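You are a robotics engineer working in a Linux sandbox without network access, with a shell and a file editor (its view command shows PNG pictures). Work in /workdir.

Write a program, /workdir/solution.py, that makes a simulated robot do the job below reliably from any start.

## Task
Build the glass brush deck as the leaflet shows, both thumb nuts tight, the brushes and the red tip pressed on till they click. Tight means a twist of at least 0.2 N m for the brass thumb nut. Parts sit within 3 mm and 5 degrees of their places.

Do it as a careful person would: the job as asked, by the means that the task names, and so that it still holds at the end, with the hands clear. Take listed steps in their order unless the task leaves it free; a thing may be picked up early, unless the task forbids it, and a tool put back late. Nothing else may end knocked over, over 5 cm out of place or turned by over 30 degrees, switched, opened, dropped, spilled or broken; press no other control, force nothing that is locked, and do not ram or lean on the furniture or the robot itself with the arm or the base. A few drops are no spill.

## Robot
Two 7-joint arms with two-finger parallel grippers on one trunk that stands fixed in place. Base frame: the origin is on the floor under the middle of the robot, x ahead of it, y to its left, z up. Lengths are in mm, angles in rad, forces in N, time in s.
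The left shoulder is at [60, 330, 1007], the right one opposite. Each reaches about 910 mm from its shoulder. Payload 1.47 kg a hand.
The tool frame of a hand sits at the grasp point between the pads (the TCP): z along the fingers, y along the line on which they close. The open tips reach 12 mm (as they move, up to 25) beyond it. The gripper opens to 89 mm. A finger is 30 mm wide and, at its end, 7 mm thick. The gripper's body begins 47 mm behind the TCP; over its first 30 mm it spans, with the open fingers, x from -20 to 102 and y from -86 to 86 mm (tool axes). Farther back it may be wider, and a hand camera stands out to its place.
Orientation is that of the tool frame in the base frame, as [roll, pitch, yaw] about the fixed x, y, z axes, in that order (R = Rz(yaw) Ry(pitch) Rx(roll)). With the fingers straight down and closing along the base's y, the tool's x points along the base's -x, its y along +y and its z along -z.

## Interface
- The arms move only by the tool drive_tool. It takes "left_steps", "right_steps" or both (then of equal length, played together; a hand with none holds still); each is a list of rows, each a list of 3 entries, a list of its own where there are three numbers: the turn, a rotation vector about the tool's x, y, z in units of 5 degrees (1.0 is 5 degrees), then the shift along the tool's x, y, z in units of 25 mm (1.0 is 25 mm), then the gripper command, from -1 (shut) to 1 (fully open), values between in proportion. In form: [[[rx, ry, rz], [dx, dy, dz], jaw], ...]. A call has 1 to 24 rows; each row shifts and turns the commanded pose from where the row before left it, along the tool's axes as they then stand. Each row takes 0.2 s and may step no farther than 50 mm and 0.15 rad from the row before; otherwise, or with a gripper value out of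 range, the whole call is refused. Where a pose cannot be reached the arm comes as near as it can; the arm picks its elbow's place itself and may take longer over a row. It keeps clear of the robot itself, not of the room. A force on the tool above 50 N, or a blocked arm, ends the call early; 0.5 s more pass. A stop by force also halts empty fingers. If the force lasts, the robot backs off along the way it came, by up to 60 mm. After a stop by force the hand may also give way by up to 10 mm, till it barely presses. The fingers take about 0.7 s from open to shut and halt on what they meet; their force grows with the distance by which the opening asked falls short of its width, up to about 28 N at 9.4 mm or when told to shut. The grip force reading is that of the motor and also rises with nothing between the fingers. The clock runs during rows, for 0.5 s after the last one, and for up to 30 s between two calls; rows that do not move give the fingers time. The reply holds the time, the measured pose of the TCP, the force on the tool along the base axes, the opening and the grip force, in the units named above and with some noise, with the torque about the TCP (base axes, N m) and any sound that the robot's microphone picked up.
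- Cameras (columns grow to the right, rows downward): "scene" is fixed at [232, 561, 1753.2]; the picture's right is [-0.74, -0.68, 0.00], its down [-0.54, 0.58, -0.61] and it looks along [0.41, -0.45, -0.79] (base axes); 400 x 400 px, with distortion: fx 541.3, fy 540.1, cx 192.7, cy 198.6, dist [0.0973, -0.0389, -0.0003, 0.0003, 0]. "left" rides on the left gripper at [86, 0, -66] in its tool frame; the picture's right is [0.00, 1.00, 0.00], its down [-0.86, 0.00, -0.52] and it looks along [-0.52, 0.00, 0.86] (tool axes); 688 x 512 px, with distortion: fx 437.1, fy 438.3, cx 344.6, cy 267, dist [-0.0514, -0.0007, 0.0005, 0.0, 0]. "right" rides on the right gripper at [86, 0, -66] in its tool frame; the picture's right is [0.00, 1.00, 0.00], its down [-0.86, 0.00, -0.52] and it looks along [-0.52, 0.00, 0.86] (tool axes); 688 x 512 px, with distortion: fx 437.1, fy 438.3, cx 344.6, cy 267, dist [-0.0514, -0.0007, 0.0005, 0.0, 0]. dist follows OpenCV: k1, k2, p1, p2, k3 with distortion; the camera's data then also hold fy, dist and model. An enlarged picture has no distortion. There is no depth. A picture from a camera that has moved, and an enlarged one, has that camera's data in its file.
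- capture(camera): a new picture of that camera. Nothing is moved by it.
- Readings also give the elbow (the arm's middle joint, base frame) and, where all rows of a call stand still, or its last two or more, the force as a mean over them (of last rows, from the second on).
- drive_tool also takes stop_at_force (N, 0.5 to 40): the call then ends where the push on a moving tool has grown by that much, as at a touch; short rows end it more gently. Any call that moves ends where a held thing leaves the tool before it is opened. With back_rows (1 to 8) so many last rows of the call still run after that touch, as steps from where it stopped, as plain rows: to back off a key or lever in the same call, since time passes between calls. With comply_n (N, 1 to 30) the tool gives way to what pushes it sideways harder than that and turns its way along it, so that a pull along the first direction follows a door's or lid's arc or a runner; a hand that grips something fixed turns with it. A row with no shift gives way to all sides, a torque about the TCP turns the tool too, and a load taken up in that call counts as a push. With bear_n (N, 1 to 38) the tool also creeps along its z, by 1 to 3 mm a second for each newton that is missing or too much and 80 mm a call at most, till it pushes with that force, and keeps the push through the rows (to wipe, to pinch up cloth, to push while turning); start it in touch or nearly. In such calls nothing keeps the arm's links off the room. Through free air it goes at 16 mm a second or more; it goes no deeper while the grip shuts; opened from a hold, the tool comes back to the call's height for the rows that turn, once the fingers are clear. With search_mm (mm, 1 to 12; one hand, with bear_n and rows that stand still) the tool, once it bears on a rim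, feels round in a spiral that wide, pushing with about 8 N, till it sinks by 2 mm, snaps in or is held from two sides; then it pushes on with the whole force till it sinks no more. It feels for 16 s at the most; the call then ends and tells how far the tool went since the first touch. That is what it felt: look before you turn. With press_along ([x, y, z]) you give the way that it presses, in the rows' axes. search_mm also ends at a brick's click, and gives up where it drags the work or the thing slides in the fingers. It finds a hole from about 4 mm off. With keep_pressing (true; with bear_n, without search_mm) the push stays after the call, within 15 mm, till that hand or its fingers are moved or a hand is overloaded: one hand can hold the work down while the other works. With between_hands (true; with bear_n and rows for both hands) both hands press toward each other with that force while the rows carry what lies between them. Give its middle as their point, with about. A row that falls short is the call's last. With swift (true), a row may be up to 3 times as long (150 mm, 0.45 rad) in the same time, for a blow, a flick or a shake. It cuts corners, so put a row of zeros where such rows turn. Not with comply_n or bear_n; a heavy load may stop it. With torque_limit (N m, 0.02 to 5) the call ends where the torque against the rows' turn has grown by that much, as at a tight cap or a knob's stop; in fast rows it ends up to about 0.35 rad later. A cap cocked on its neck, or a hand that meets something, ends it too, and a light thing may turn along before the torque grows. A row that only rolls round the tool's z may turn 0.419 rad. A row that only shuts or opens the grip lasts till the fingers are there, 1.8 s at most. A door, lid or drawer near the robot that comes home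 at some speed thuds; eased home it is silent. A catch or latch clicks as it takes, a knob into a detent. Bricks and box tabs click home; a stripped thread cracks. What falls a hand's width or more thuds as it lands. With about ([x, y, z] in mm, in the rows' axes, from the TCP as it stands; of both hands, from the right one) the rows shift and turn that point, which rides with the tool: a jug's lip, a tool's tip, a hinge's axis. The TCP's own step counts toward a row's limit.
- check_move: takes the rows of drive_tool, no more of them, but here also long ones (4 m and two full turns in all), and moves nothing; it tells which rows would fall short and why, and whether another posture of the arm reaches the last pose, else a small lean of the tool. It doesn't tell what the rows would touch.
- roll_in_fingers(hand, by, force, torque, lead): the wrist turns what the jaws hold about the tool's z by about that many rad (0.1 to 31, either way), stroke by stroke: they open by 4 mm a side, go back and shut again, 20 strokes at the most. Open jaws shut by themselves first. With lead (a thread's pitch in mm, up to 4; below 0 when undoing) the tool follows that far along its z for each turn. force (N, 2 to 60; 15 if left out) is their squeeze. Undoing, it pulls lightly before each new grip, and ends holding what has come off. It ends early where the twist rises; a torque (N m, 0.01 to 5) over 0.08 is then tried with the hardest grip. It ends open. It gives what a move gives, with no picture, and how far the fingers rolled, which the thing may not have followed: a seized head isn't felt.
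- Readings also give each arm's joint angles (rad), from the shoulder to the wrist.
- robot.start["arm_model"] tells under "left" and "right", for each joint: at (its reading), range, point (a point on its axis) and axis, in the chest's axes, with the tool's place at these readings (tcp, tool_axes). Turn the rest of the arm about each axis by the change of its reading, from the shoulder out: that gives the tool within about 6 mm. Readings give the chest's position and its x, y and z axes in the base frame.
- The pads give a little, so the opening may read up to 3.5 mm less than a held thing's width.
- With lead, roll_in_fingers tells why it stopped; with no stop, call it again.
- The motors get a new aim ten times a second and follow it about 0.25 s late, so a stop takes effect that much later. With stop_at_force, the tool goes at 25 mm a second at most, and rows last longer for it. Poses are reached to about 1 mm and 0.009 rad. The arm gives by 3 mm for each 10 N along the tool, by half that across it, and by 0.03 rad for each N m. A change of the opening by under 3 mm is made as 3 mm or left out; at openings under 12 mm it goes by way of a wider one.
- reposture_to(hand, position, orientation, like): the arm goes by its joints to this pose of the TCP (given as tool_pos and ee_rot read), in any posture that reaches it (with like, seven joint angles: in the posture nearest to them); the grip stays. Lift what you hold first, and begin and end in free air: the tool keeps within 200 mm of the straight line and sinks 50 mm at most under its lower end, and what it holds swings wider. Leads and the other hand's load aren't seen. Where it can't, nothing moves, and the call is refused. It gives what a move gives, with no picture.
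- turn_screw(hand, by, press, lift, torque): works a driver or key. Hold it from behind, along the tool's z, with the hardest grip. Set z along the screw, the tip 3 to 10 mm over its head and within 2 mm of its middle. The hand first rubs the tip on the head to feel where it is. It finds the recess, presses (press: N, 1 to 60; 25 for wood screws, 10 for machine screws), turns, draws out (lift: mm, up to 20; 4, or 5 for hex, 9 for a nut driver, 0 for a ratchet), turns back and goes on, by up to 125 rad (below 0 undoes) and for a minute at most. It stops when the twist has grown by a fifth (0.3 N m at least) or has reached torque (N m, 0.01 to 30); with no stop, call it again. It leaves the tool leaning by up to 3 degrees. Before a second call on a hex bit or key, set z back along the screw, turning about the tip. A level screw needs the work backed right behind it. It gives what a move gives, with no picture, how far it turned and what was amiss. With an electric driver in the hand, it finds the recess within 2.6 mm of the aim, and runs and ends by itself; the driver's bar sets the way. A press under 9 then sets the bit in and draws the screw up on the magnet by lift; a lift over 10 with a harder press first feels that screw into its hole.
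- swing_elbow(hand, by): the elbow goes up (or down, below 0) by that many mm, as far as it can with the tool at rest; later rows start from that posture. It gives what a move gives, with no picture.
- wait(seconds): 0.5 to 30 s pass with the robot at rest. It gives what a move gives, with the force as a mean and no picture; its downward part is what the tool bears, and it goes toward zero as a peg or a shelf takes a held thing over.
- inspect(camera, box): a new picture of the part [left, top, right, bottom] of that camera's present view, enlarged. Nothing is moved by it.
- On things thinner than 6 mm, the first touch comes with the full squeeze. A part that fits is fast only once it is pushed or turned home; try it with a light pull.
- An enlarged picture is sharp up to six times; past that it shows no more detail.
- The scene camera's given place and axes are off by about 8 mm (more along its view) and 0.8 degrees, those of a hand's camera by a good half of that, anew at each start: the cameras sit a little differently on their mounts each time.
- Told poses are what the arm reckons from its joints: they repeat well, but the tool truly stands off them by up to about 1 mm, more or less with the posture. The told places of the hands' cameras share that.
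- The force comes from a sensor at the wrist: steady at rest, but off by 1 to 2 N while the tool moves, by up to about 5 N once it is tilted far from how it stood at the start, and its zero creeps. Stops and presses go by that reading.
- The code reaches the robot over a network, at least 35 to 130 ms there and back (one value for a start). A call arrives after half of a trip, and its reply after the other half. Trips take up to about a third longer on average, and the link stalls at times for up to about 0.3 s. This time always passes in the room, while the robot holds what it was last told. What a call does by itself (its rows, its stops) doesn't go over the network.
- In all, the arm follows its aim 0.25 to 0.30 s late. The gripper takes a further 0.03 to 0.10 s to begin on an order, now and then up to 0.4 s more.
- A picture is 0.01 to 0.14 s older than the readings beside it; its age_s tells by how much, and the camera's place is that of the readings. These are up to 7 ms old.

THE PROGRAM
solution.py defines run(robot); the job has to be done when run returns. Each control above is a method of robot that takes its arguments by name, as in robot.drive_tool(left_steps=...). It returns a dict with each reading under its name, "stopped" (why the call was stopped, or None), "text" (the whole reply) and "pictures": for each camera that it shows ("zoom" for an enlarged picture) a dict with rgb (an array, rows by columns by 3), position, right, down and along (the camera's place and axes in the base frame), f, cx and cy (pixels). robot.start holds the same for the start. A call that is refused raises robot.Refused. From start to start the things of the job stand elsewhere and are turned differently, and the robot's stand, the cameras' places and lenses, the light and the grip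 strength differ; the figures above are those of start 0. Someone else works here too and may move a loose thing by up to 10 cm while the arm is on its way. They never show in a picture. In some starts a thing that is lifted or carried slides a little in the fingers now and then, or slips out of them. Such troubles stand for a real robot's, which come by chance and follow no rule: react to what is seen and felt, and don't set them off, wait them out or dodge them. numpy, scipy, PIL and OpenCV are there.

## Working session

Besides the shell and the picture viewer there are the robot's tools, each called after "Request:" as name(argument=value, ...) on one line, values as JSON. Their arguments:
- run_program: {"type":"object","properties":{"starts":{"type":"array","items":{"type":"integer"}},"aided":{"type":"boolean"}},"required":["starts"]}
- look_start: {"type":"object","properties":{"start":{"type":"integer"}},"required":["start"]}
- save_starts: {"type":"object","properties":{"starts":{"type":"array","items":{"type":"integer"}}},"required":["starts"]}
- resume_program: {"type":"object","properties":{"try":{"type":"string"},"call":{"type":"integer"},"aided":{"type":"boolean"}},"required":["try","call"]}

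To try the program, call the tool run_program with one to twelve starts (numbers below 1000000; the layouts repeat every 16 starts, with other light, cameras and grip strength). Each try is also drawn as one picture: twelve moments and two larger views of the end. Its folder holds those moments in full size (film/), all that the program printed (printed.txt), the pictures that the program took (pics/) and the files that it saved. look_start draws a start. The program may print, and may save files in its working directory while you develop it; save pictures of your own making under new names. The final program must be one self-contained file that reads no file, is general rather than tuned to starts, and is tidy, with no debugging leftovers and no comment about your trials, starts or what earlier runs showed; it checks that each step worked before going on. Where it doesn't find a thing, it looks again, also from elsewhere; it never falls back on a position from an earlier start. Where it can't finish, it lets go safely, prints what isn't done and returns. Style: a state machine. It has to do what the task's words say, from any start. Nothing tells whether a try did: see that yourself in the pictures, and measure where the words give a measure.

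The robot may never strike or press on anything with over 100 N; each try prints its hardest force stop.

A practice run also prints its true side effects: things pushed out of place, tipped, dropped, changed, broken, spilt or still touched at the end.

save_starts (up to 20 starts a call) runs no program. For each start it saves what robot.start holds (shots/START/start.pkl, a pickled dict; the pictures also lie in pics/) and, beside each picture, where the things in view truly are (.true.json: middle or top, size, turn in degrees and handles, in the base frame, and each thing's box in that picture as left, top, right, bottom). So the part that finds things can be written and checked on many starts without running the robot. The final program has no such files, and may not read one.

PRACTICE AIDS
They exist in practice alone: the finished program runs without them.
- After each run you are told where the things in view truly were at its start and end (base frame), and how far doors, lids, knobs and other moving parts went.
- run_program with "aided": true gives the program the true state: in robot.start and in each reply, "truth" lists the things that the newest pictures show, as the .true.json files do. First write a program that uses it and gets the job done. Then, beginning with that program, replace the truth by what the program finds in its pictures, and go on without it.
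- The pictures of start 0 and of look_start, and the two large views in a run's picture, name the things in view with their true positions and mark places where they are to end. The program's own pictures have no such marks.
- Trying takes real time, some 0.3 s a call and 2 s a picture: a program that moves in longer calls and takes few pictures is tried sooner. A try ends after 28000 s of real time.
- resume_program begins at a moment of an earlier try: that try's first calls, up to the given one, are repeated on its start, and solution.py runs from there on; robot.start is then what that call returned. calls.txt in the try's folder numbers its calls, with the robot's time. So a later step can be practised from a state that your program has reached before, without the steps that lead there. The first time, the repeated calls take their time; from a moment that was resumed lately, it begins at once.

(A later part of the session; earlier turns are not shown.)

Request:
run_program(starts=[57,58,59,60,61,62,63,64,65,66,67,68])

```text
start 57: the program ran to its end; ended at 1729 s after 705 calls; force stops 0; side effects: none; picture: runs/070_start57/film.png
truly, at the start (base frame, mm): brush deck case middle [712.0, -47.0, 774.0], turned -96.0 degrees; orange drive wheel middle [663.0, 293.0, 758.0], turned -92.0 degrees; white drive wheel middle [666.0, 382.0, 758.0], turned -92.0 degrees; white drive wheel middle [661.0, 204.0, 758.0], turned -92.0 degrees; white drive wheel middle [588.0, 340.0, 758.0], turned -92.0 degrees; white drive wheel middle [585.0, 251.0, 758.0], turned -92.0 degrees; deck plate middle [783.0, 289.0, 767.0], turned -92.0 degrees; tall black glass brush middle [729.0, -264.0, 814.0], turned -87.0 degrees; short blue glass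 brush middle [647.0, -225.0, 799.0], turned -87.0 degrees; short blue glass brush middle [651.0, -313.0, 799.0], turned -87.0 degrees; short blue glass brush middle [655.0, -401.0, 799.0], turned -87.0 degrees; short blue glass brush middle [733.0, -354.0, 799.0], turned -87.0 degrees; red brush tip middle [571.0, -317.0, 760.0], turned -87.0 degrees; brass thumb nut middle [568.0, -247.0, 756.0], turned -87.0 degrees; brass thumb nut middle [574.0, -386.0, 756.0], turned -87.0 degrees; brush board middle [706.0, -310.0, 753.0], turned -87.0 degrees
truly, at the end (base frame, mm): brush deck case middle [711.0, -47.0, 774.0], turned -96.0 degrees; orange drive wheel middle [711.0, -48.0, 768.0], turned -122.0 degrees; white drive wheel middle [758.0, -10.0, 768.0], turned -106.0 degrees; deck plate middle [711.0, -48.0, 789.0], turned -96.0 degrees; tall black glass brush middle [711.0, -47.0, 849.0], turned -70.0 degrees; short blue glass brush middle [757.0, -10.0, 834.0], turned -74.0 degrees; short blue glass brush middle [674.0, -1.0, 834.0], turned -61.0 degrees; short blue glass brush middle [665.0, -84.0, 834.0], turned -58.0 degrees; short blue glass brush middle [748.0, -93.0, 834.0], turned -54.0 degrees; red brush tip middle [711.0, -47.0, 915.0], turned -65.0 degrees; brass thumb nut middle [703.0, -125.0, 789.0], turned -112.0 degrees; brass thumb nut middle [720.0, 30.0, 789.0], turned -79.0 degrees; brush board middle [706.0, -311.0, 753.0], turned -87.0 degrees; drive wheel board middle [713.0, 291.0, 748.0], turned -92.0 degrees
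orange wheel, release: it is not seen in its place
orange wheel, find: none is to be seen
orange wheel, release: it is not seen in its place
white wheel, grasp: it is no longer where it was seen

start 58: the program ran to its end; ended at 980 s after 471 calls; force stops 0; side effects: none; picture: runs/070_start58/film.png
truly, at the start (base frame, mm): brush deck case middle [725.0, -14.0, 774.0], turned -83.0 degrees; orange drive wheel middle [660.0, 295.0, 758.0], turned -93.0 degrees; white drive wheel middle [665.0, 384.0, 758.0], turned -93.0 degrees; white drive wheel middle [655.0, 206.0, 758.0], turned -93.0 degrees; white drive wheel middle [586.0, 344.0, 758.0], turned -93.0 degrees; white drive wheel middle [581.0, 255.0, 758.0], turned -93.0 degrees; deck plate middle [780.0, 288.0, 767.0], turned -93.0 degrees; tall black glass brush middle [724.0, -250.0, 814.0], turned -89.0 degrees; short blue glass brush middle [643.0, -208.0, 799.0], turned -89.0 degrees; short blue glass brush middle [644.0, -296.0, 799.0], turned -89.0 degrees; short blue glass brush middle [645.0, -384.0, 799.0], turned -89.0 degrees; short blue glass brush middle [725.0, -340.0, 799.0], turned -89.0 degrees; red brush tip middle [564.0, -297.0, 760.0], turned -89.0 degrees; brass thumb nut middle [563.0, -227.0, 756.0], turned -89.0 degrees; brass thumb nut middle [565.0, -367.0, 756.0], turned -89.0 degrees
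truly, at the end (base frame, mm): brush deck case middle [724.0, -14.0, 774.0], turned -83.0 degrees; orange drive wheel middle [725.0, -14.0, 768.0], turned -117.0 degrees; white drive wheel middle [688.0, -61.0, 768.0], turned -131.0 degrees; white drive wheel middle [760.0, 33.0, 768.0], turned -103.0 degrees; white drive wheel middle [677.0, 23.0, 768.0], turned -111.0 degrees; deck plate middle [725.0, -15.0, 789.0], turned -83.0 degrees; tall black glass brush middle [724.0, -14.0, 849.0], turned -71.0 degrees; short blue glass brush middle [761.0, 33.0, 834.0], turned -75.0 degrees; short blue glass brush middle [677.0, 22.0, 834.0], turned -63.0 degrees; short blue glass brush middle [688.0, -61.0, 834.0], turned -60.0 degrees; short blue glass brush middle [771.0, -50.0, 834.0], turned -44.0 degrees; red brush tip middle [724.0, -14.0, 915.0], turned -68.0 degrees; brass thumb nut middle [734.0, -91.0, 789.0], turned -112.0 degrees; brass thumb nut middle [714.0, 63.0, 789.0], turned -85.0 degrees; brush board middle [699.0, -295.0, 753.0], turned -89.0 degrees; drive wheel board middle [710.0, 292.0, 748.0], turned -93.0 degrees

start 59: the program ran to its end; ended at 1027 s after 491 calls; force stops 0; side effects: none; picture: runs/070_start59/film.png
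truly, at the start (base frame, mm): brush deck case middle [686.0, -16.0, 774.0], turned -122.0 degrees; orange drive wheel middle [660.0, 293.0, 758.0], turned -88.0 degrees; white drive wheel middle [656.0, 382.0, 758.0], turned -88.0 degrees; white drive wheel middle [664.0, 204.0, 758.0], turned -88.0 degrees; white drive wheel middle [581.0, 334.0, 758.0], turned -88.0 degrees; white drive wheel middle [585.0, 245.0, 758.0], turned -88.0 degrees; deck plate middle [780.0, 298.0, 767.0], turned -88.0 degrees; tall black glass brush middle [723.0, -271.0, 814.0], turned -91.0 degrees; short blue glass brush middle [644.0, -227.0, 799.0], turned -91.0 degrees; short blue glass brush middle [643.0, -315.0, 799.0], turned -91.0 degrees; short blue glass brush middle [641.0, -403.0, 799.0], turned -91.0 degrees; short blue glass brush middle [722.0, -361.0, 799.0], turned -91.0 degrees; red brush tip middle [563.0, -313.0, 760.0], turned -91.0 degrees; brass thumb nut middle [564.0, -243.0, 756.0], turned -91.0 degrees; brass thumb nut middle [562.0, -383.0, 756.0], turned -91.0 degrees; drive wheel board middle [710.0, 295.0, 748.0], turned -88.0 degrees
truly, at the end (base frame, mm): brush deck case middle [685.0, -16.0, 774.0], turned -122.0 degrees; orange drive wheel middle [685.0, -17.0, 768.0], turned -113.0 degrees; white drive wheel middle [743.0, -3.0, 768.0], turned -101.0 degrees; white drive wheel middle [672.0, 41.0, 768.0], turned -103.0 degrees; deck plate middle [685.0, -16.0, 789.0], turned -122.0 degrees; tall black glass brush middle [685.0, -16.0, 849.0], turned -74.0 degrees; short blue glass brush middle [743.0, -3.0, 834.0], turned -79.0 degrees; short blue glass brush middle [627.0, -29.0, 834.0], turned -51.0 degrees; short blue glass brush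 middle [698.0, -74.0, 834.0], turned -67.0 degrees; red brush tip middle [685.0, -16.0, 915.0], turned -67.0 degrees; brass thumb nut middle [643.0, -82.0, 789.0], turned -81.0 degrees; brass thumb nut middle [727.0, 50.0, 789.0], turned -76.0 degrees; brush board middle [698.0, -316.0, 753.0], turned -91.0 degrees; drive wheel board middle [710.0, 295.0, 748.0], turned -88.0 degrees
truly, parts that move: brown carton back bottom flap turns from 90 (shut) to 0 (open) degrees: 0 at the start, 0 to 0 on the way, 0 at the end

start 60: the program ran to its end; ended at 1010 s after 493 calls; force stops 0; side effects: none; picture: runs/070_start60/film.png
truly, at the start (base frame, mm): brush deck case middle [691.0, -36.0, 774.0], turned -85.0 degrees; orange drive wheel middle [658.0, 283.0, 758.0], turned -90.0 degrees; white drive wheel middle [659.0, 372.0, 758.0], turned -90.0 degrees; white drive wheel middle [657.0, 194.0, 758.0], turned -90.0 degrees; white drive wheel middle [581.0, 328.0, 758.0], turned -90.0 degrees; white drive wheel middle [580.0, 239.0, 758.0], turned -90.0 degrees; deck plate middle [778.0, 282.0, 767.0], turned -90.0 degrees; tall black glass brush middle [734.0, -276.0, 814.0], turned -90.0 degrees; short blue glass brush middle [654.0, -233.0, 799.0], turned -90.0 degrees; short blue glass brush middle [654.0, -321.0, 799.0], turned -90.0 degrees; short blue glass brush middle [653.0, -409.0, 799.0], turned -90.0 degrees; short blue glass brush middle [734.0, -366.0, 799.0], turned -90.0 degrees; red brush tip middle [574.0, -321.0, 760.0], turned -90.0 degrees; brass thumb nut middle [574.0, -251.0, 756.0], turned -90.0 degrees; brass thumb nut middle [574.0, -391.0, 756.0], turned -90.0 degrees; drive wheel board middle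 [708.0, 282.0, 748.0], turned -90.0 degrees
truly, at the end (base frame, mm): brush deck case middle [691.0, -36.0, 774.0], turned -86.0 degrees; orange drive wheel middle [691.0, -36.0, 768.0], turned -116.0 degrees; white drive wheel middle [646.0, 3.0, 768.0], turned -114.0 degrees; white drive wheel middle [730.0, 9.0, 768.0], turned -85.0 degrees; deck plate middle [691.0, -36.0, 789.0], turned -86.0 degrees; tall black glass brush middle [691.0, -36.0, 849.0], turned -70.0 degrees; short blue glass brush middle [729.0, 9.0, 834.0], turned -73.0 degrees; short blue glass brush middle [645.0, 2.0, 834.0], turned -62.0 degrees; short blue glass brush middle [652.0, -82.0, 834.0], turned -59.0 degrees; short blue glass brush middle [736.0, -75.0, 834.0], turned -45.0 degrees; red brush tip middle [691.0, -36.0, 915.0], turned -66.0 degrees; brass thumb nut middle [697.0, -114.0, 789.0], turned -113.0 degrees; brass thumb nut middle [685.0, 41.0, 789.0], turned -85.0 degrees; brush board middle [709.0, -321.0, 753.0], turned -90.0 degrees; drive wheel board middle [708.0, 282.0, 748.0], turned -90.0 degrees
white wheel, grasp: it is no longer where it was seen

start 61: the program ran to its end; ended at 1032 s after 494 calls; force stops 0; side effects: none; picture: runs/070_start61/film.png
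truly, at the start (base frame, mm): brush deck case middle [706.0, -7.0, 774.0], turned -73.0 degrees; orange drive wheel middle [675.0, 292.0, 758.0], turned -93.0 degrees; white drive wheel middle [680.0, 381.0, 758.0], turned -93.0 degrees; white drive wheel middle [670.0, 203.0, 758.0], turned -93.0 degrees; white drive wheel middle [601.0, 341.0, 758.0], turned -93.0 degrees; white drive wheel middle [596.0, 252.0, 758.0], turned -93.0 degrees; deck plate middle [795.0, 285.0, 767.0], turned -93.0 degrees; tall black glass brush middle [734.0, -271.0, 814.0], turned -90.0 degrees; short blue glass brush middle [654.0, -228.0, 799.0], turned -90.0 degrees; short blue glass brush middle [654.0, -316.0, 799.0], turned -90.0 degrees; short blue glass brush middle [655.0, -404.0, 799.0], turned -90.0 degrees; short blue glass brush middle [734.0, -361.0, 799.0], turned -90.0 degrees; red brush tip middle [574.0, -317.0, 760.0], turned -90.0 degrees; brass thumb nut middle [574.0, -247.0, 756.0], turned -90.0 degrees; brass thumb nut middle [575.0, -387.0, 756.0], turned -90.0 degrees
truly, at the end (base frame, mm): brush deck case middle [703.0, -8.0, 774.0], turned -72.0 degrees; orange drive wheel middle [703.0, -8.0, 768.0], turned -116.0 degrees; white drive wheel middle [677.0, -61.0, 768.0], turned -105.0 degrees; white drive wheel middle [730.0, 45.0, 768.0], turned -101.0 degrees; white drive wheel middle [757.0, -35.0, 768.0], turned -121.0 degrees; white drive wheel middle [650.0, 18.0, 768.0], turned -111.0 degrees; deck plate middle [703.0, -8.0, 789.0], turned -71.0 degrees; tall black glass brush middle [703.0, -8.0, 849.0], turned -69.0 degrees; short blue glass brush middle [729.0, 45.0, 834.0], turned -71.0 degrees; short blue glass brush middle [650.0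, 18.0, 834.0], turned -60.0 degrees; short blue glass brush middle [676.0, -61.0, 834.0], turned -58.0 degrees; short blue glass brush middle [756.0, -35.0, 834.0], turned -77.0 degrees; red brush tip middle [703.0, -8.0, 915.0], turned -65.0 degrees; brass thumb nut middle [728.0, -82.0, 789.0], turned -105.0 degrees; brass thumb nut middle [678.0, 66.0, 789.0], turned -67.0 degrees; brush board middle [709.0, -316.0, 754.0], turned -90.0 degrees
white wheel, grasp: it is no longer where it was seen

start 62: the program ran to its end; ended at 1017 s after 478 calls; force stops 0; side effects: none; picture: runs/070_start62/film.png
truly, at the start (base frame, mm): brush deck case middle [722.0, -20.0, 774.0], turned -106.0 degrees; orange drive wheel middle [660.0, 295.0, 758.0], turned -91.0 degrees; white drive wheel middle [662.0, 384.0, 758.0], turned -91.0 degrees; white drive wheel middle [659.0, 206.0, 758.0], turned -91.0 degrees; white drive wheel middle [584.0, 340.0, 758.0], turned -91.0 degrees; white drive wheel middle [583.0, 251.0, 758.0], turned -91.0 degrees; deck plate middle [780.0, 293.0, 767.0], turned -91.0 degrees; tall black glass brush middle [728.0, -261.0, 814.0], turned -89.0 degrees; short blue glass brush middle [647.0, -219.0, 799.0], turned -89.0 degrees; short blue glass brush middle [649.0, -307.0, 799.0], turned -89.0 degrees; short blue glass brush middle [650.0, -395.0, 799.0], turned -89.0 degrees; short blue glass brush middle [729.0, -351.0, 799.0], turned -89.0 degrees; red brush tip middle [569.0, -308.0, 760.0], turned -89.0 degrees; brass thumb nut middle [568.0, -238.0, 756.0], turned -89.0 degrees; brass thumb nut middle [570.0, -378.0, 756.0], turned -89.0 degrees; drive wheel board middle [710.0, 294.0, 748.0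], turned -91.0 degrees
truly, at the end (base frame, mm): brush deck case middle [720.0, -20.0, 774.0], turned -107.0 degrees; orange drive wheel middle [721.0, -21.0, 768.0], turned -116.0 degrees; white drive wheel middle [773.0, 7.0, 768.0], turned -102.0 degrees; white drive wheel middle [749.0, -73.0, 768.0], turned -123.0 degrees; deck plate middle [721.0, -20.0, 789.0], turned -107.0 degrees; tall black glass brush middle [720.0, -20.0, 849.0], turned -70.0 degrees; short blue glass brush middle [773.0, 7.0, 834.0], turned -75.0 degrees; short blue glass brush middle [692.0, 32.0, 834.0], turned -62.0 degrees; short blue glass brush middle [668.0, -48.0, 834.0], turned -58.0 degrees; short blue glass brush middle [748.0, -73.0, 834.0], turned -67.0 degrees; red brush tip middle [720.0, -20.0, 915.0], turned -66.0 degrees; brass thumb nut middle [698.0, -95.0, 789.0], turned -121.0 degrees; brass thumb nut middle [743.0, 54.0, 789.0], turned -79.0 degrees; brush board middle [704.0, -306.0, 753.0], turned -89.0 degrees; drive wheel board middle [710.0, 294.0, 748.0], turned -91.0 degrees

start 63: the program ran to its end; ended at 1045 s after 486 calls; force stops 0; side effects: none; picture: runs/070_start63/film.png
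truly, at the start (base frame, mm): brush deck case middle [681.0, -27.0, 774.0], turned -97.0 degrees; orange drive wheel middle [674.0, 294.0, 758.0], turned -94.0 degrees; white drive wheel middle [680.0, 383.0, 758.0], turned -94.0 degrees; white drive wheel middle [668.0, 206.0, 758.0], turned -94.0 degrees; white drive wheel middle [600.0, 344.0, 758.0], turned -94.0 degrees; white drive wheel middle [594.0, 255.0, 758.0], turned -94.0 degrees; deck plate middle [793.0, 286.0, 767.0], turned -94.0 degrees; tall black glass brush middle [727.0, -250.0, 814.0], turned -91.0 degrees; short blue glass brush middle [648.0, -206.0, 799.0], turned -91.0 degrees; short blue glass brush middle [646.0, -294.0, 799.0], turned -91.0 degrees; short blue glass brush middle [645.0, -382.0, 799.0], turned -91.0 degrees; short blue glass brush middle [725.0, -340.0, 799.0], turned -91.0 degrees; red brush tip middle [566.0, -292.0, 760.0], turned -91.0 degrees; brass thumb nut middle [567.0, -222.0, 756.0], turned -91.0 degrees; brass thumb nut middle [565.0, -362.0, 756.0], turned -91.0 degrees; drive wheel board middle [723.0, 291.0, 748.0], turned -94.0 degrees
truly, at the end (base frame, mm): brush deck case middle [679.0, -27.0, 774.0], turned -97.0 degrees; orange drive wheel middle [680.0, -27.0, 768.0], turned -121.0 degrees; white drive wheel middle [633.0, -64.0, 768.0], turned -133.0 degrees; white drive wheel middle [726.0, 9.0, 768.0], turned -107.0 degrees; deck plate middle [679.0, -27.0, 789.0], turned -97.0 degrees; tall black glass brush middle [679.0, -27.0, 849.0], turned -72.0 degrees; short blue glass brush middle [726.0, 10.0, 834.0], turned -76.0 degrees; short blue glass brush middle [643.0, 20.0, 834.0], turned -64.0 degrees; short blue glass brush middle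 [633.0, -64.0, 834.0], turned -61.0 degrees; short blue glass brush middle [716.0, -74.0, 834.0], turned -62.0 degrees; red brush tip middle [679.0, -27.0, 915.0], turned -73.0 degrees; brass thumb nut middle [670.0, -105.0, 789.0], turned -125.0 degrees; brass thumb nut middle [689.0, 50.0, 789.0], turned -91.0 degrees; brush board middle [701.0, -294.0, 753.0], turned -91.0 degrees; drive wheel board middle [723.0, 291.0, 748.0], turned -94.0 degrees

start 64: the program ran to its end; ended at 1059 s after 517 calls; force stops 0; side effects: none; picture: runs/070_start64/film.png
truly, at the start (base frame, mm): brush deck case middle [731.0, -24.0, 774.0], turned -105.0 degrees; orange drive wheel middle [659.0, 280.0, 758.0], turned -94.0 degrees; white drive wheel middle [666.0, 369.0, 758.0], turned -94.0 degrees; white drive wheel middle [653.0, 191.0, 758.0], turned -94.0 degrees; white drive wheel middle [586.0, 330.0, 758.0], turned -94.0 degrees; white drive wheel middle [579.0, 242.0, 758.0], turned -94.0 degrees; deck plate middle [779.0, 271.0, 767.0], turned -94.0 degrees; tall black glass brush middle [732.0, -250.0, 814.0], turned -90.0 degrees; short blue glass brush middle [652.0, -208.0, 799.0], turned -90.0 degrees; short blue glass brush middle [653.0, -296.0, 799.0], turned -90.0 degrees; short blue glass brush middle [653.0, -384.0, 799.0], turned -90.0 degrees; short blue glass brush middle [733.0, -340.0, 799.0], turned -90.0 degrees; red brush tip middle [573.0, -296.0, 760.0], turned -90.0 degrees; brass thumb nut middle [572.0, -226.0, 756.0], turned -90.0 degrees; brass thumb nut middle [573.0, -366.0, 756.0], turned -90.0 degrees; drive wheel board middle [709.0, 276.0, 748.0], turned -94.0 degrees
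truly, at the end (base frame, mm): brush deck case middle [731.0, -24.0, 774.0], turned -105.0 degrees; orange drive wheel middle [731.0, -25.0, 768.0], turned -117.0 degrees; white drive wheel middle [782.0, 5.0, 768.0], turned -105.0 degrees; deck plate middle [731.0, -25.0, 789.0], turned -105.0 degrees; tall black glass brush middle [731.0, -24.0, 849.0], turned -72.0 degrees; short blue glass brush middle [782.0, 5.0, 834.0], turned -77.0 degrees; short blue glass brush middle [701.0, 27.0, 834.0], turned -64.0 degrees; short blue glass brush middle [679.0, -54.0, 834.0], turned -60.0 degrees; short blue glass brush middle [761.0, -76.0, 834.0], turned -66.0 degrees; red brush tip middle [731.0, -24.0, 915.0], turned -69.0 degrees; brass thumb nut middle [711.0, -100.0, 789.0], turned -113.0 degrees; brass thumb nut middle [751.0, 51.0, 789.0], turned -73.0 degrees; brush board middle [708.0, -295.0, 753.0], turned -90.0 degrees; drive wheel board middle [709.0, 276.0, 748.0], turned -94.0 degrees
thumb nut, carry: it is not in the jaws as it should be

start 65: the program ran to its end; ended at 1113 s after 528 calls; force stops 0; side effects: none; picture: runs/070_start65/film.png
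truly, at the start (base frame, mm): brush deck case middle [685.0, 16.0, 774.0], turned -73.0 degrees; orange drive wheel middle [675.0, 290.0, 758.0], turned -91.0 degrees; white drive wheel middle [677.0, 379.0, 758.0], turned -91.0 degrees; white drive wheel middle [673.0, 201.0, 758.0], turned -91.0 degrees; white drive wheel middle [599.0, 336.0, 758.0], turned -91.0 degrees; white drive wheel middle [597.0, 247.0, 758.0], turned -91.0 degrees; deck plate middle [795.0, 287.0, 767.0], turned -91.0 degrees; tall black glass brush middle [738.0, -266.0, 814.0], turned -95.0 degrees; short blue glass brush middle [662.0, -216.0, 799.0], turned -95.0 degrees; short blue glass brush middle [655.0, -304.0, 799.0], turned -95.0 degrees; short blue glass brush middle [647.0, -391.0, 799.0], turned -95.0 degrees; short blue glass brush middle [731.0, -355.0, 799.0], turned -95.0 degrees; red brush tip middle [575.0, -297.0, 760.0], turned -95.0 degrees; brass thumb nut middle [581.0, -227.0, 756.0], turned -95.0 degrees; brass thumb nut middle [569.0, -367.0, 756.0], turned -95.0 degrees
truly, at the end (base frame, mm): brush deck case middle [684.0, 16.0, 774.0], turned -73.0 degrees; white drive wheel middle [656.0, -36.0, 768.0], turned -127.0 degrees; deck plate middle [684.0, 16.0, 789.0], turned -74.0 degrees; tall black glass brush middle [684.0, 16.0, 849.0], turned -72.0 degrees; short blue glass brush middle [713.0, 68.0, 834.0], turned -74.0 degrees; short blue glass brush middle [737.0, -12.0, 834.0], turned -44.0 degrees; short blue glass brush middle [632.0, 44.0, 834.0], turned -94.0 degrees; short blue glass brush middle [656.0, -36.0, 834.0], turned -67.0 degrees; red brush tip middle [684.0, 16.0, 915.0], turned -71.0 degrees; brass thumb nut middle [707.0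, -59.0, 789.0], turned -122.0 degrees; brass thumb nut middle [662.0, 91.0, 789.0], turned -104.0 degrees; brush board middle [709.0, -308.0, 753.0], turned -95.0 degrees; drive wheel board middle [725.0, 289.0, 748.0], turned -91.0 degrees
thumb nut, grasp: it is no longer where it was seen

start 66: the program ran to its end; ended at 966 s after 464 calls; force stops 0; side effects: none; picture: runs/070_start66/film.png
truly, at the start (base frame, mm): brush deck case middle [700.0, 24.0, 774.0], turned -88.0 degrees; orange drive wheel middle [664.0, 289.0, 758.0], turned -87.0 degrees; white drive wheel middle [659.0, 378.0, 758.0], turned -87.0 degrees; white drive wheel middle [668.0, 200.0, 758.0], turned -87.0 degrees; white drive wheel middle [585.0, 330.0, 758.0], turned -87.0 degrees; white drive wheel middle [589.0, 241.0, 758.0], turned -87.0 degrees; deck plate middle [783.0, 295.0, 767.0], turned -87.0 degrees; tall black glass brush middle [731.0, -267.0, 814.0], turned -88.0 degrees; short blue glass brush middle [649.0, -227.0, 799.0], turned -88.0 degrees; short blue glass brush middle [653.0, -315.0, 799.0], turned -88.0 degrees; short blue glass brush middle [656.0, -403.0, 799.0], turned -88.0 degrees; short blue glass brush middle [734.0, -357.0, 799.0], turned -88.0 degrees; red brush tip middle [573.0, -318.0, 760.0], turned -88.0 degrees; brass thumb nut middle [570.0, -248.0, 756.0], turned -88.0 degrees; brass thumb nut middle [576.0, -388.0, 756.0], turned -88.0 degrees; brush board middle [708.0, -313.0, 753.0], turned -88.0 degrees
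truly, at the end (base frame, mm): brush deck case middle [699.0, 24.0, 774.0], turned -87.0 degrees; orange drive wheel middle [699.0, 24.0, 768.0], turned -109.0 degrees; white drive wheel middle [659.0, -20.0, 768.0], turned -122.0 degrees; white drive wheel middle [739.0, 67.0, 768.0], turned -95.0 degrees; white drive wheel middle [655.0, 64.0, 768.0], turned -101.0 degrees; deck plate middle [699.0, 23.0, 789.0], turned -87.0 degrees; tall black glass brush middle [699.0, 24.0, 849.0], turned -64.0 degrees; short blue glass brush middle [739.0, 68.0, 834.0], turned -68.0 degrees; short blue glass brush middle [655.0, 64.0, 834.0], turned -55.0 degrees; short blue glass brush middle [659.0, -20.0, 834.0], turned -53.0 degrees; short blue glass brush middle [743.0, -16.0, 834.0], turned -45.0 degrees; red brush tip middle [699.0, 24.0, 915.0], turned -60.0 degrees; brass thumb nut middle [702.0, -54.0, 789.0], turned -107.0 degrees; brass thumb nut middle [695.0, 102.0, 789.0], turned -80.0 degrees; brush board middle [708.0, -313.0, 753.0], turned -88.0 degrees; drive wheel board middle [714.0, 292.0, 748.0], turned -87.0 degrees

start 67: the program ran to its end; ended at 982 s after 469 calls; force stops 0; side effects: none; picture: runs/070_start67/film.png
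truly, at the start (base frame, mm): brush deck case middle [693.0, -35.0, 774.0], turned -81.0 degrees; orange drive wheel middle [663.0, 280.0, 758.0], turned -96.0 degrees; white drive wheel middle [672.0, 369.0, 758.0], turned -96.0 degrees; white drive wheel middle [654.0, 192.0, 758.0], turned -96.0 degrees; white drive wheel middle [591.0, 333.0, 758.0], turned -96.0 degrees; white drive wheel middle [582.0, 244.0, 758.0], turned -96.0 degrees; deck plate middle [782.0, 268.0, 767.0], turned -96.0 degrees; tall black glass brush middle [735.0, -263.0, 814.0], turned -95.0 degrees; short blue glass brush middle [658.0, -213.0, 799.0], turned -95.0 degrees; short blue glass brush middle [651.0, -301.0, 799.0], turned -95.0 degrees; short blue glass brush middle [644.0, -389.0, 799.0], turned -95.0 degrees; short blue glass brush middle [727.0, -352.0, 799.0], turned -95.0 degrees; red brush tip middle [572.0, -295.0, 760.0], turned -95.0 degrees; brass thumb nut middle [577.0, -225.0, 756.0], turned -95.0 degrees; brass thumb nut middle [566.0, -364.0, 756.0], turned -95.0 degrees; brush board middle [706.0, -305.0, 753.0], turned -95.0 degrees
truly, at the end (base frame, mm): brush deck case middle [693.0, -35.0, 774.0], turned -82.0 degrees; orange drive wheel middle [693.0, -35.0, 768.0], turned -121.0 degrees; white drive wheel middle [658.0, -82.0, 768.0], turned -135.0 degrees; white drive wheel middle [646.0, 0.0, 768.0], turned -116.0 degrees; deck plate middle [693.0, -35.0, 789.0], turned -82.0 degrees; tall black glass brush middle [693.0, -35.0, 849.0], turned -76.0 degrees; short blue glass brush middle [728.0, 13.0, 834.0], turned -78.0 degrees; short blue glass brush middle [645.0, 0.0, 834.0], turned -69.0 degrees; short blue glass brush middle [657.0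, -83.0, 834.0], turned -66.0 degrees; short blue glass brush middle [740.0, -71.0, 834.0], turned -47.0 degrees; red brush tip middle [693.0, -35.0, 915.0], turned -75.0 degrees; brass thumb nut middle [704.0, -112.0, 789.0], turned -125.0 degrees; brass thumb nut middle [681.0, 42.0, 789.0], turned -91.0 degrees; brush board middle [706.0, -305.0, 753.0], turned -95.0 degrees; drive wheel board middle [713.0, 275.0, 748.0], turned -96.0 degrees

start 68: the program ran to its end; ended at 1018 s after 476 calls; force stops 0; side effects: none; picture: runs/070_start68/film.png
truly, at the start (base frame, mm): brush deck case middle [700.0, -10.0, 774.0], turned -90.0 degrees; orange drive wheel middle [656.0, 289.0, 758.0], turned -87.0 degrees; white drive wheel middle [652.0, 378.0, 758.0], turned -87.0 degrees; white drive wheel middle [660.0, 201.0, 758.0], turned -87.0 degrees; white drive wheel middle [577.0, 330.0, 758.0], turned -87.0 degrees; white drive wheel middle [581.0, 241.0, 758.0], turned -87.0 degrees; deck plate middle [776.0, 295.0, 767.0], turned -87.0 degrees; tall black glass brush middle [730.0, -266.0, 814.0], turned -93.0 degrees; short blue glass brush middle [652.0, -218.0, 799.0], turned -93.0 degrees; short blue glass brush middle [647.0, -306.0, 799.0], turned -93.0 degrees; short blue glass brush middle [643.0, -394.0, 799.0], turned -93.0 degrees; short blue glass brush middle [725.0, -355.0, 799.0], turned -93.0 degrees; red brush tip middle [568.0, -302.0, 760.0], turned -93.0 degrees; brass thumb nut middle [571.0, -232.0, 756.0], turned -93.0 degrees; brass thumb nut middle [564.0, -372.0, 756.0], turned -93.0 degrees
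truly, at the end (base frame, mm): brush deck case middle [698.0, -11.0, 774.0], turned -90.0 degrees; orange drive wheel middle [699.0, -11.0, 768.0], turned -111.0 degrees; white drive wheel middle [656.0, -52.0, 768.0], turned -126.0 degrees; white drive wheel middle [741.0, 31.0, 768.0], turned -98.0 degrees; white drive wheel middle [741.0, -53.0, 768.0], turned -117.0 degrees; white drive wheel middle [657.0, 31.0, 768.0], turned -103.0 degrees; deck plate middle [699.0, -11.0, 789.0], turned -90.0 degrees; tall black glass brush middle [698.0, -11.0, 849.0], turned -73.0 degrees; short blue glass brush middle [741.0, 31.0, 834.0], turned -76.0 degrees; short blue glass brush middle [657.0, 31.0, 834.0], turned -64.0 degrees; short blue glass brush middle [656.0, -53.0, 834.0], turned -62.0 degrees; short blue glass brush middle [740.0, -53.0, 834.0], turned -54.0 degrees; red brush tip middle [698.0, -11.0, 915.0], turned -71.0 degrees; brass thumb nut middle [698.0, -89.0, 789.0], turned -121.0 degrees; brass thumb nut middle [699.0, 67.0, 789.0], turned -84.0 degrees; brush board middle [702.0, -309.0, 753.0], turned -93.0 degrees
```

```bash
cd /workdir/dev && cut -c1-200 ../runs/070_start57/log.txt | grep -v '   form' | sed -E 's/ +/ /g; s/(black|blue|deck)\[[^]]*\] ?//g' | sed -n '14,125p' | cut -c1-150
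```

```text
58 #38 [0prepare] mount [-0.00674, -0.00459, 0.00052, -2.53948, 1.89557, 5.01301] [712.4 -45.17 -0.11 0. 0. 0. ] [0.99 0.92 0.94 0.98 0.99]
66 #42 [0prepare] survey [630 290] orange[663. 291. 751.] white[586. 249. 752.] white[588. 337. 752.] white[666. 378. 752.] white[660. 203. 751.] 
75 #46 [0prepare] survey [ 630 -290] orange[663. 291. 751.] white[586. 249. 752.] white[588. 337. 752.] white[666. 378. 752.] white[660. 203. 751.] th
87 #53 [0find] spot orange wheel 1.00 [663.58 290.54 0. 748.15 0. 0. ] [180.58 158.33 64.15]
87 #53 [0find] rough [663.58 290.54 0. 748.15 0. 0. ]
87 #53 [0find] picked 0.94 [663.65 290.6 0. 747.88 0. 0.01]
91 #55 [0grasp] hover 0.98 [ 0.26 -0.27 0. 0. 0. 0. ]
94 #58 [0grasp] in hand 0.93 [ 0.21 -1.81 0. 0. 0. 0. ] 22.00
100 #61 [0carry] in hand 0.92 [0.57 0.04 0. 0. 0. 0. ] 22.00
100 #61 [0carry] case 0.92 [712.35 -49.31 -0.1 0. 0. 0. ]
105 #64 [0insert] lower [712.8 -49.76 -0.52 757.69 0. 0. ] 758 [0.2 0.3 3.4]
111 #69 [0release] case 0.93 [712.53 -49.11 -0.1 0. 0. 0. ]
111 #69 [0release] in place 0.81 [ 0.4 -0.19] 0.40 [173.95 164.44 117.33]
113 #71 [0release] case 0.95 [712.33 -49.26 -0.1 0. 0. 0. ]
113 #71 [0release] in place 0.81 [ 0.4 -0.22] 1.02 [178.24 168.54 123.5 ]
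113 #71 [0release] SETBACK it is not seen in its place
118 #75 [0recover] case 0.95 [712.47 -49.29 -0.1 0. 0. 0. ]
118 #75 [0recover] in place 0.82 [ 0.42 -0.18] 0.29 [174.87 163.72 115.06]
119 #77 [0recover] case 0.94 [712.51 -49.13 -0.1 0. 0. 0. ]
119 #77 [0recover] in place 0.82 [ 0.4 -0.22] 1.00 [186.96 175.57 128.92]
121 #79 [0recover] case 0.94 [712.67 -49.36 -0.11 0. 0. 0. ]
126 #82 [0recover] survey [678.6 -29.3] white[586. 249. 752.] white[588. 337. 752.] white[666. 378. 752.] thumb[ 575. -384. 749.] thumb[ 568. -245. 74
140 #86 [0find] survey [720 0] white[586. 249. 752.] white[588. 337. 752.] white[666. 378. 752.] thumb[ 575. -384. 749.] thumb[ 568. -245. 746.] red[ 
146 #88 [0find] survey [600 0] white[586. 249. 752.] white[588. 337. 752.] white[666. 378. 752.] thumb[ 575. -384. 749.] thumb[ 568. -245. 746.] red[ 
156 #92 [0find] survey [ 720 -120] white[586. 249. 752.] white[588. 337. 752.] white[666. 378. 752.] thumb[ 575. -384. 749.] blue[
161 #94 [0find] survey [ 600 -120] white[586. 249. 752.] white[588. 337. 752.] white[666. 378. 752.] thumb[ 575. -384. 749.] blue[
172 #98 [0find] survey [720 120] white[588. 337. 752.] white[666. 378. 752.] thumb[ 575. -384. 749.] r
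178 #100 [0find] survey [840 0] white[588. 337. 752.] white[666. 378. 752.] thumb[ 575. -384. 749.] 
186 #102 [0find] survey [600 120] white[588. 337. 752.] white[666. 378. 752.] thumb[ 575. -384. 749.] 
196 #106 [0find] survey [ 840 -120] white[588. 337. 752.] white[666. 378. 752.] thumb[ 575. -384. 749.] black[ 729. -258. 754.
201 #108 [0find] survey [ 720 -240] white[588. 337. 752.] white[666. 378. 752.] white[659. 200. 752.] white[585. 246. 753.] thumb[ 568. -245. 747.] th
211 #112 [0find] survey [840 120] white[588. 337. 752.] white[666. 378. 752.] white[585. 246. 753.] thumb[ 568. -245. 747.] thumb[ 574. -386. 744.] r
222 #116 [0find] survey [ 600 -240] white[588. 337. 752.] white[666. 378. 752.] white[585. 246. 753.] thumb[ 574. -386. 744.] white[663. 200. 753.] th
230 #118 [0find] survey [ 840 -240] white[588. 337. 752.] white[666. 378. 752.] white[585. 246. 753.] thumb[ 574. -386. 744.] white[663. 200. 753.] th
240 #122 [0find] survey [720 240] thumb[ 574. -386. 744.] thumb[ 568. -245. 749.] red[ 572. -313. 754.] blue[ 729. -349. 754
246 #124 [0find] survey [600 240] thumb[ 574. -386. 744.] thumb[ 568. -245. 749.] red[ 572. -313. 754.] blue[ 729. -349. 754
253 #126 [0find] survey [840 240] thumb[ 574. -386. 744.] thumb[ 568. -245. 749.] red[ 572. -313. 754.] blue[ 729. -349. 754
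264 #130 [0find] survey [ 720 -360] white[586. 249. 751.] white[588. 336. 752.] white[663. 202. 752.] white[669. 376. 754.] thumb[ 575. -385. 748.] th
270 #132 [0find] survey [ 600 -360] white[586. 249. 751.] white[588. 336. 752.] white[663. 202. 752.] white[669. 376. 754.] thumb[ 575. -385. 749.] th
277 #134 [0find] survey [ 840 -360] white[586. 249. 751.] white[588. 336. 752.] white[663. 202. 752.] white[669. 376. 754.] thumb[ 575. -385. 749.] th
286 #138 [0find] survey [720 360] white[663. 202. 752.] thumb[ 575. -385. 749.] thumb[ 568. -245. 745.] red[ 572. -316. 751.] blue[ 649. -313. 754.
292 #140 [0find] survey [600 360] thumb[ 575. -385. 749.] thumb[ 568. -245. 745.] red[ 572. -316. 751.] blue[ 646. -228. 75
298 #142 [0find] survey [840 360] thumb[ 575. -385. 749.] thumb[ 568. -245. 745.] red[ 572. -316. 751.] blue[ 646. -228. 75
308 #146 [0find] survey [ 720 -480] thumb[ 568. -245. 745.] white[588. 338. 751.] white[586. 250. 752.] white[660. 204. 751.] 
315 #148 [0find] survey [ 600 -480] thumb[ 568. -245. 745.] white[588. 338. 751.] white[586. 250. 752.] white[660. 204. 751.] white[669. 379. 752.] de
324 #150 [0find] survey [ 840 -480] thumb[ 568. -245. 745.] white[588. 338. 751.] white[586. 250. 752.] white[660. 204. 751.] white[669. 379. 752.] de
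334 #154 [0find] survey [720 480] thumb[ 568. -245. 745.] white[586. 250. 752.] white[660. 204. 751.] red[ 573. -316. 740.] thumb[ 575. -385. 746.] 
341 #156 [0find] survey [600 480] thumb[ 568. -245. 745.] white[660. 204. 751.] red[ 573. -316. 740.] thumb[ 575. -385. 746.] blue[ 654. -402. 754.
348 #158 [0find] survey [840 480] thumb[ 568. -245. 745.] white[660. 204. 751.] red[ 573. -316. 740.] thumb[ 575. -385. 746.] blue[ 654. -402. 754.
348 #158 [0find] SETBACK none is to be seen
360 #162 [0recover] case 0.94 [712.53 -49.25 -0.1 0. 0. 0. ]
360 #162 [0recover] in place 0.82 [ 0.41 -0.18] 0.36 [185.88 174.67 124.21]
362 #164 [0recover] case 0.97 [712.4 -49.24 -0.1 0. 0. 0. ]
362 #164 [0recover] in place 0.79 [ 0.43 -0.25] 0.80 [175.14 164.62 120.33]
364 #166 [0recover] case 0.95 [712.28 -49.38 -0.11 0. 0. 0. ]
368 #168 [0recover] survey [801.5 473.3]
382 #170 [0find] survey [840 480]
396 #172 [0find] survey [720 480]
409 #174 [0find] survey [840 360]
423 #176 [0find] survey [720 360]
440 #178 [0find] survey [600 480]
455 #180 [0find] survey [600 360]
472 #182 [0find] survey [840 240]
487 #184 [0find] survey [720 240]
501 #186 [0find] survey [600 240]
516 #188 [0find] survey [840 120]
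531 #190 [0find] survey [720 120]
547 #192 [0find] survey [600 120]
562 #194 [0find] survey [840 0]
576 #196 [0find] survey [720 0]
590 #198 [0find] survey [600 0]
608 #202 [0find] survey [ 840 -120]
623 #204 [0find] survey [ 720 -120] orange[713. -46. 761.]
640 #211 [0find] rough [712.94 -49.34 -1.5 757.92 0.01 0. ]
640 #211 [0find] picked 0.79 [712.91 -49.36 -1.5 757.76 0. 0.02]
650 #213 [0grasp] hover 0.81 [ 0. -0.21 0. 0. 0. 0. ]
653 #216 [0grasp] in hand 0.70 [-0.53 -0.29 0. 0. 0. 0. ] 22.00
656 #219 [0carry] in hand 0.93 [-0.56 -0.53 0. 0. 0. 0. ] 22.00
656 #219 [0carry] case 0.91 [712.35 -49.41 -0.1 0. 0. 0. ]
660 #221 [0insert] lower [712.75 -49.69 -0.53 757.67 -0. -0. ] 758 [0.1 0. 0.3]
664 #225 [0release] case 0.93 [712.52 -49.09 -0.1 0. 0. 0. ]
664 #225 [0release] in place 0.81 [ 0.37 -0.15] 0.06 [186.85 176. 128.08]
666 #227 [0release] case 0.95 [712.45 -49.31 -0.1 0. 0. 0. ]
666 #227 [0release] in place 0.79 [ 0.27 -0.13] 0.83 [193.24 182.01 131.73]
666 #227 [0release] SETBACK it is not seen in its place
670 #231 [0recover] case 0.95 [712.39 -49.25 -0.1 0. 0. 0. ]
670 #231 [0recover] in place 0.83 [ 0.28 -0.1 ] 0.20 [188.8 178.31 127.88]
672 #233 [0recover] case 0.94 [712.24 -49.25 -0.1 0. 0. 0. ]
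672 #233 [0recover] in place 0.81 [ 0.28 -0.11] 0.86 [174.49 164.41 118.11]
674 #235 [0recover] case 0.95 [712.53 -49.27 -0.11 0. 0. 0. ]
679 #238 [0recover] survey [678.3 -29.6]
700 #242 [0find] survey [720 0]
716 #244 [0find] survey [600 0]
736 #248 [0find] survey [ 720 -120] orange[712. -46. 761.]
756 #254 [0find] rough [712.66 -45.46 -0.98 757.79 0.02 0.01]
756 #254 [0find] picked 0.75 [712.56 -45.47 -0.98 757.9 0. 0.05]
767 #256 [0grasp] hover 0.84 [ 0.22 -0.25 0. 0. 0. 0. ]
770 #259 [0grasp] in hand 0.62 [ 0.45 -0.37 0. 0. 0. 0. ] 21.70
773 #262 [0carry] in hand 0.66 [-0.36 0.41 0. 0. 0. 0. ] 21.70
773 #262 [0carry] case 0.96 [712.48 -45.2 -0.11 0. 0. 0. ]
777 #264 [0insert] lower [712.75 -45.35 0.41 757.81 0. 0. ] 758 [ 0.7 -0.8 1.5]
781 #268 [0release] case 0.90 [712.4 -45.86 -0.11 0. 0. 0. ]
781 #268 [0release] in place 0.79 [-0.31 -0.43] 0.12 [195.46 176.1 110.31]
792 #275 [1find] spot white wheel 0.95 [660.61 201.3 0. 748.7 0. 0. ] [177.73 189.7 189.36]
792 #275 [1find] rough [660.61 201.3 0. 748.7 0. 0. ]
792 #275 [1find] picked 0.78 [660.87 201.45 0. 747.44 0. 0. ]
799 #281 [1grasp] hover 0.96 [ 0.04 -0.19 0. 0. 0. 0. ]
802 #284 [1grasp] in hand 0.97 [ 0.03 -2.19 0. 0. 0. 0. ] 21.70
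807 #287 [1carry] in hand 0.97 [0.24 0.1 0. 0. 0. 0. ] 21.70
807 #287 [1carry] case 0.87 [712.71 -49.62 -0.1 0. 0. 0. ]
811 #289 [1insert] lower [759.26 -12.1 -0.46 758.09 0. 0. ] 758 [-0.1 0.4 0. ]
815 #293 [1release] case 0.93 [712.61 -49.37 -0.1 0. 0. 0. ]
```

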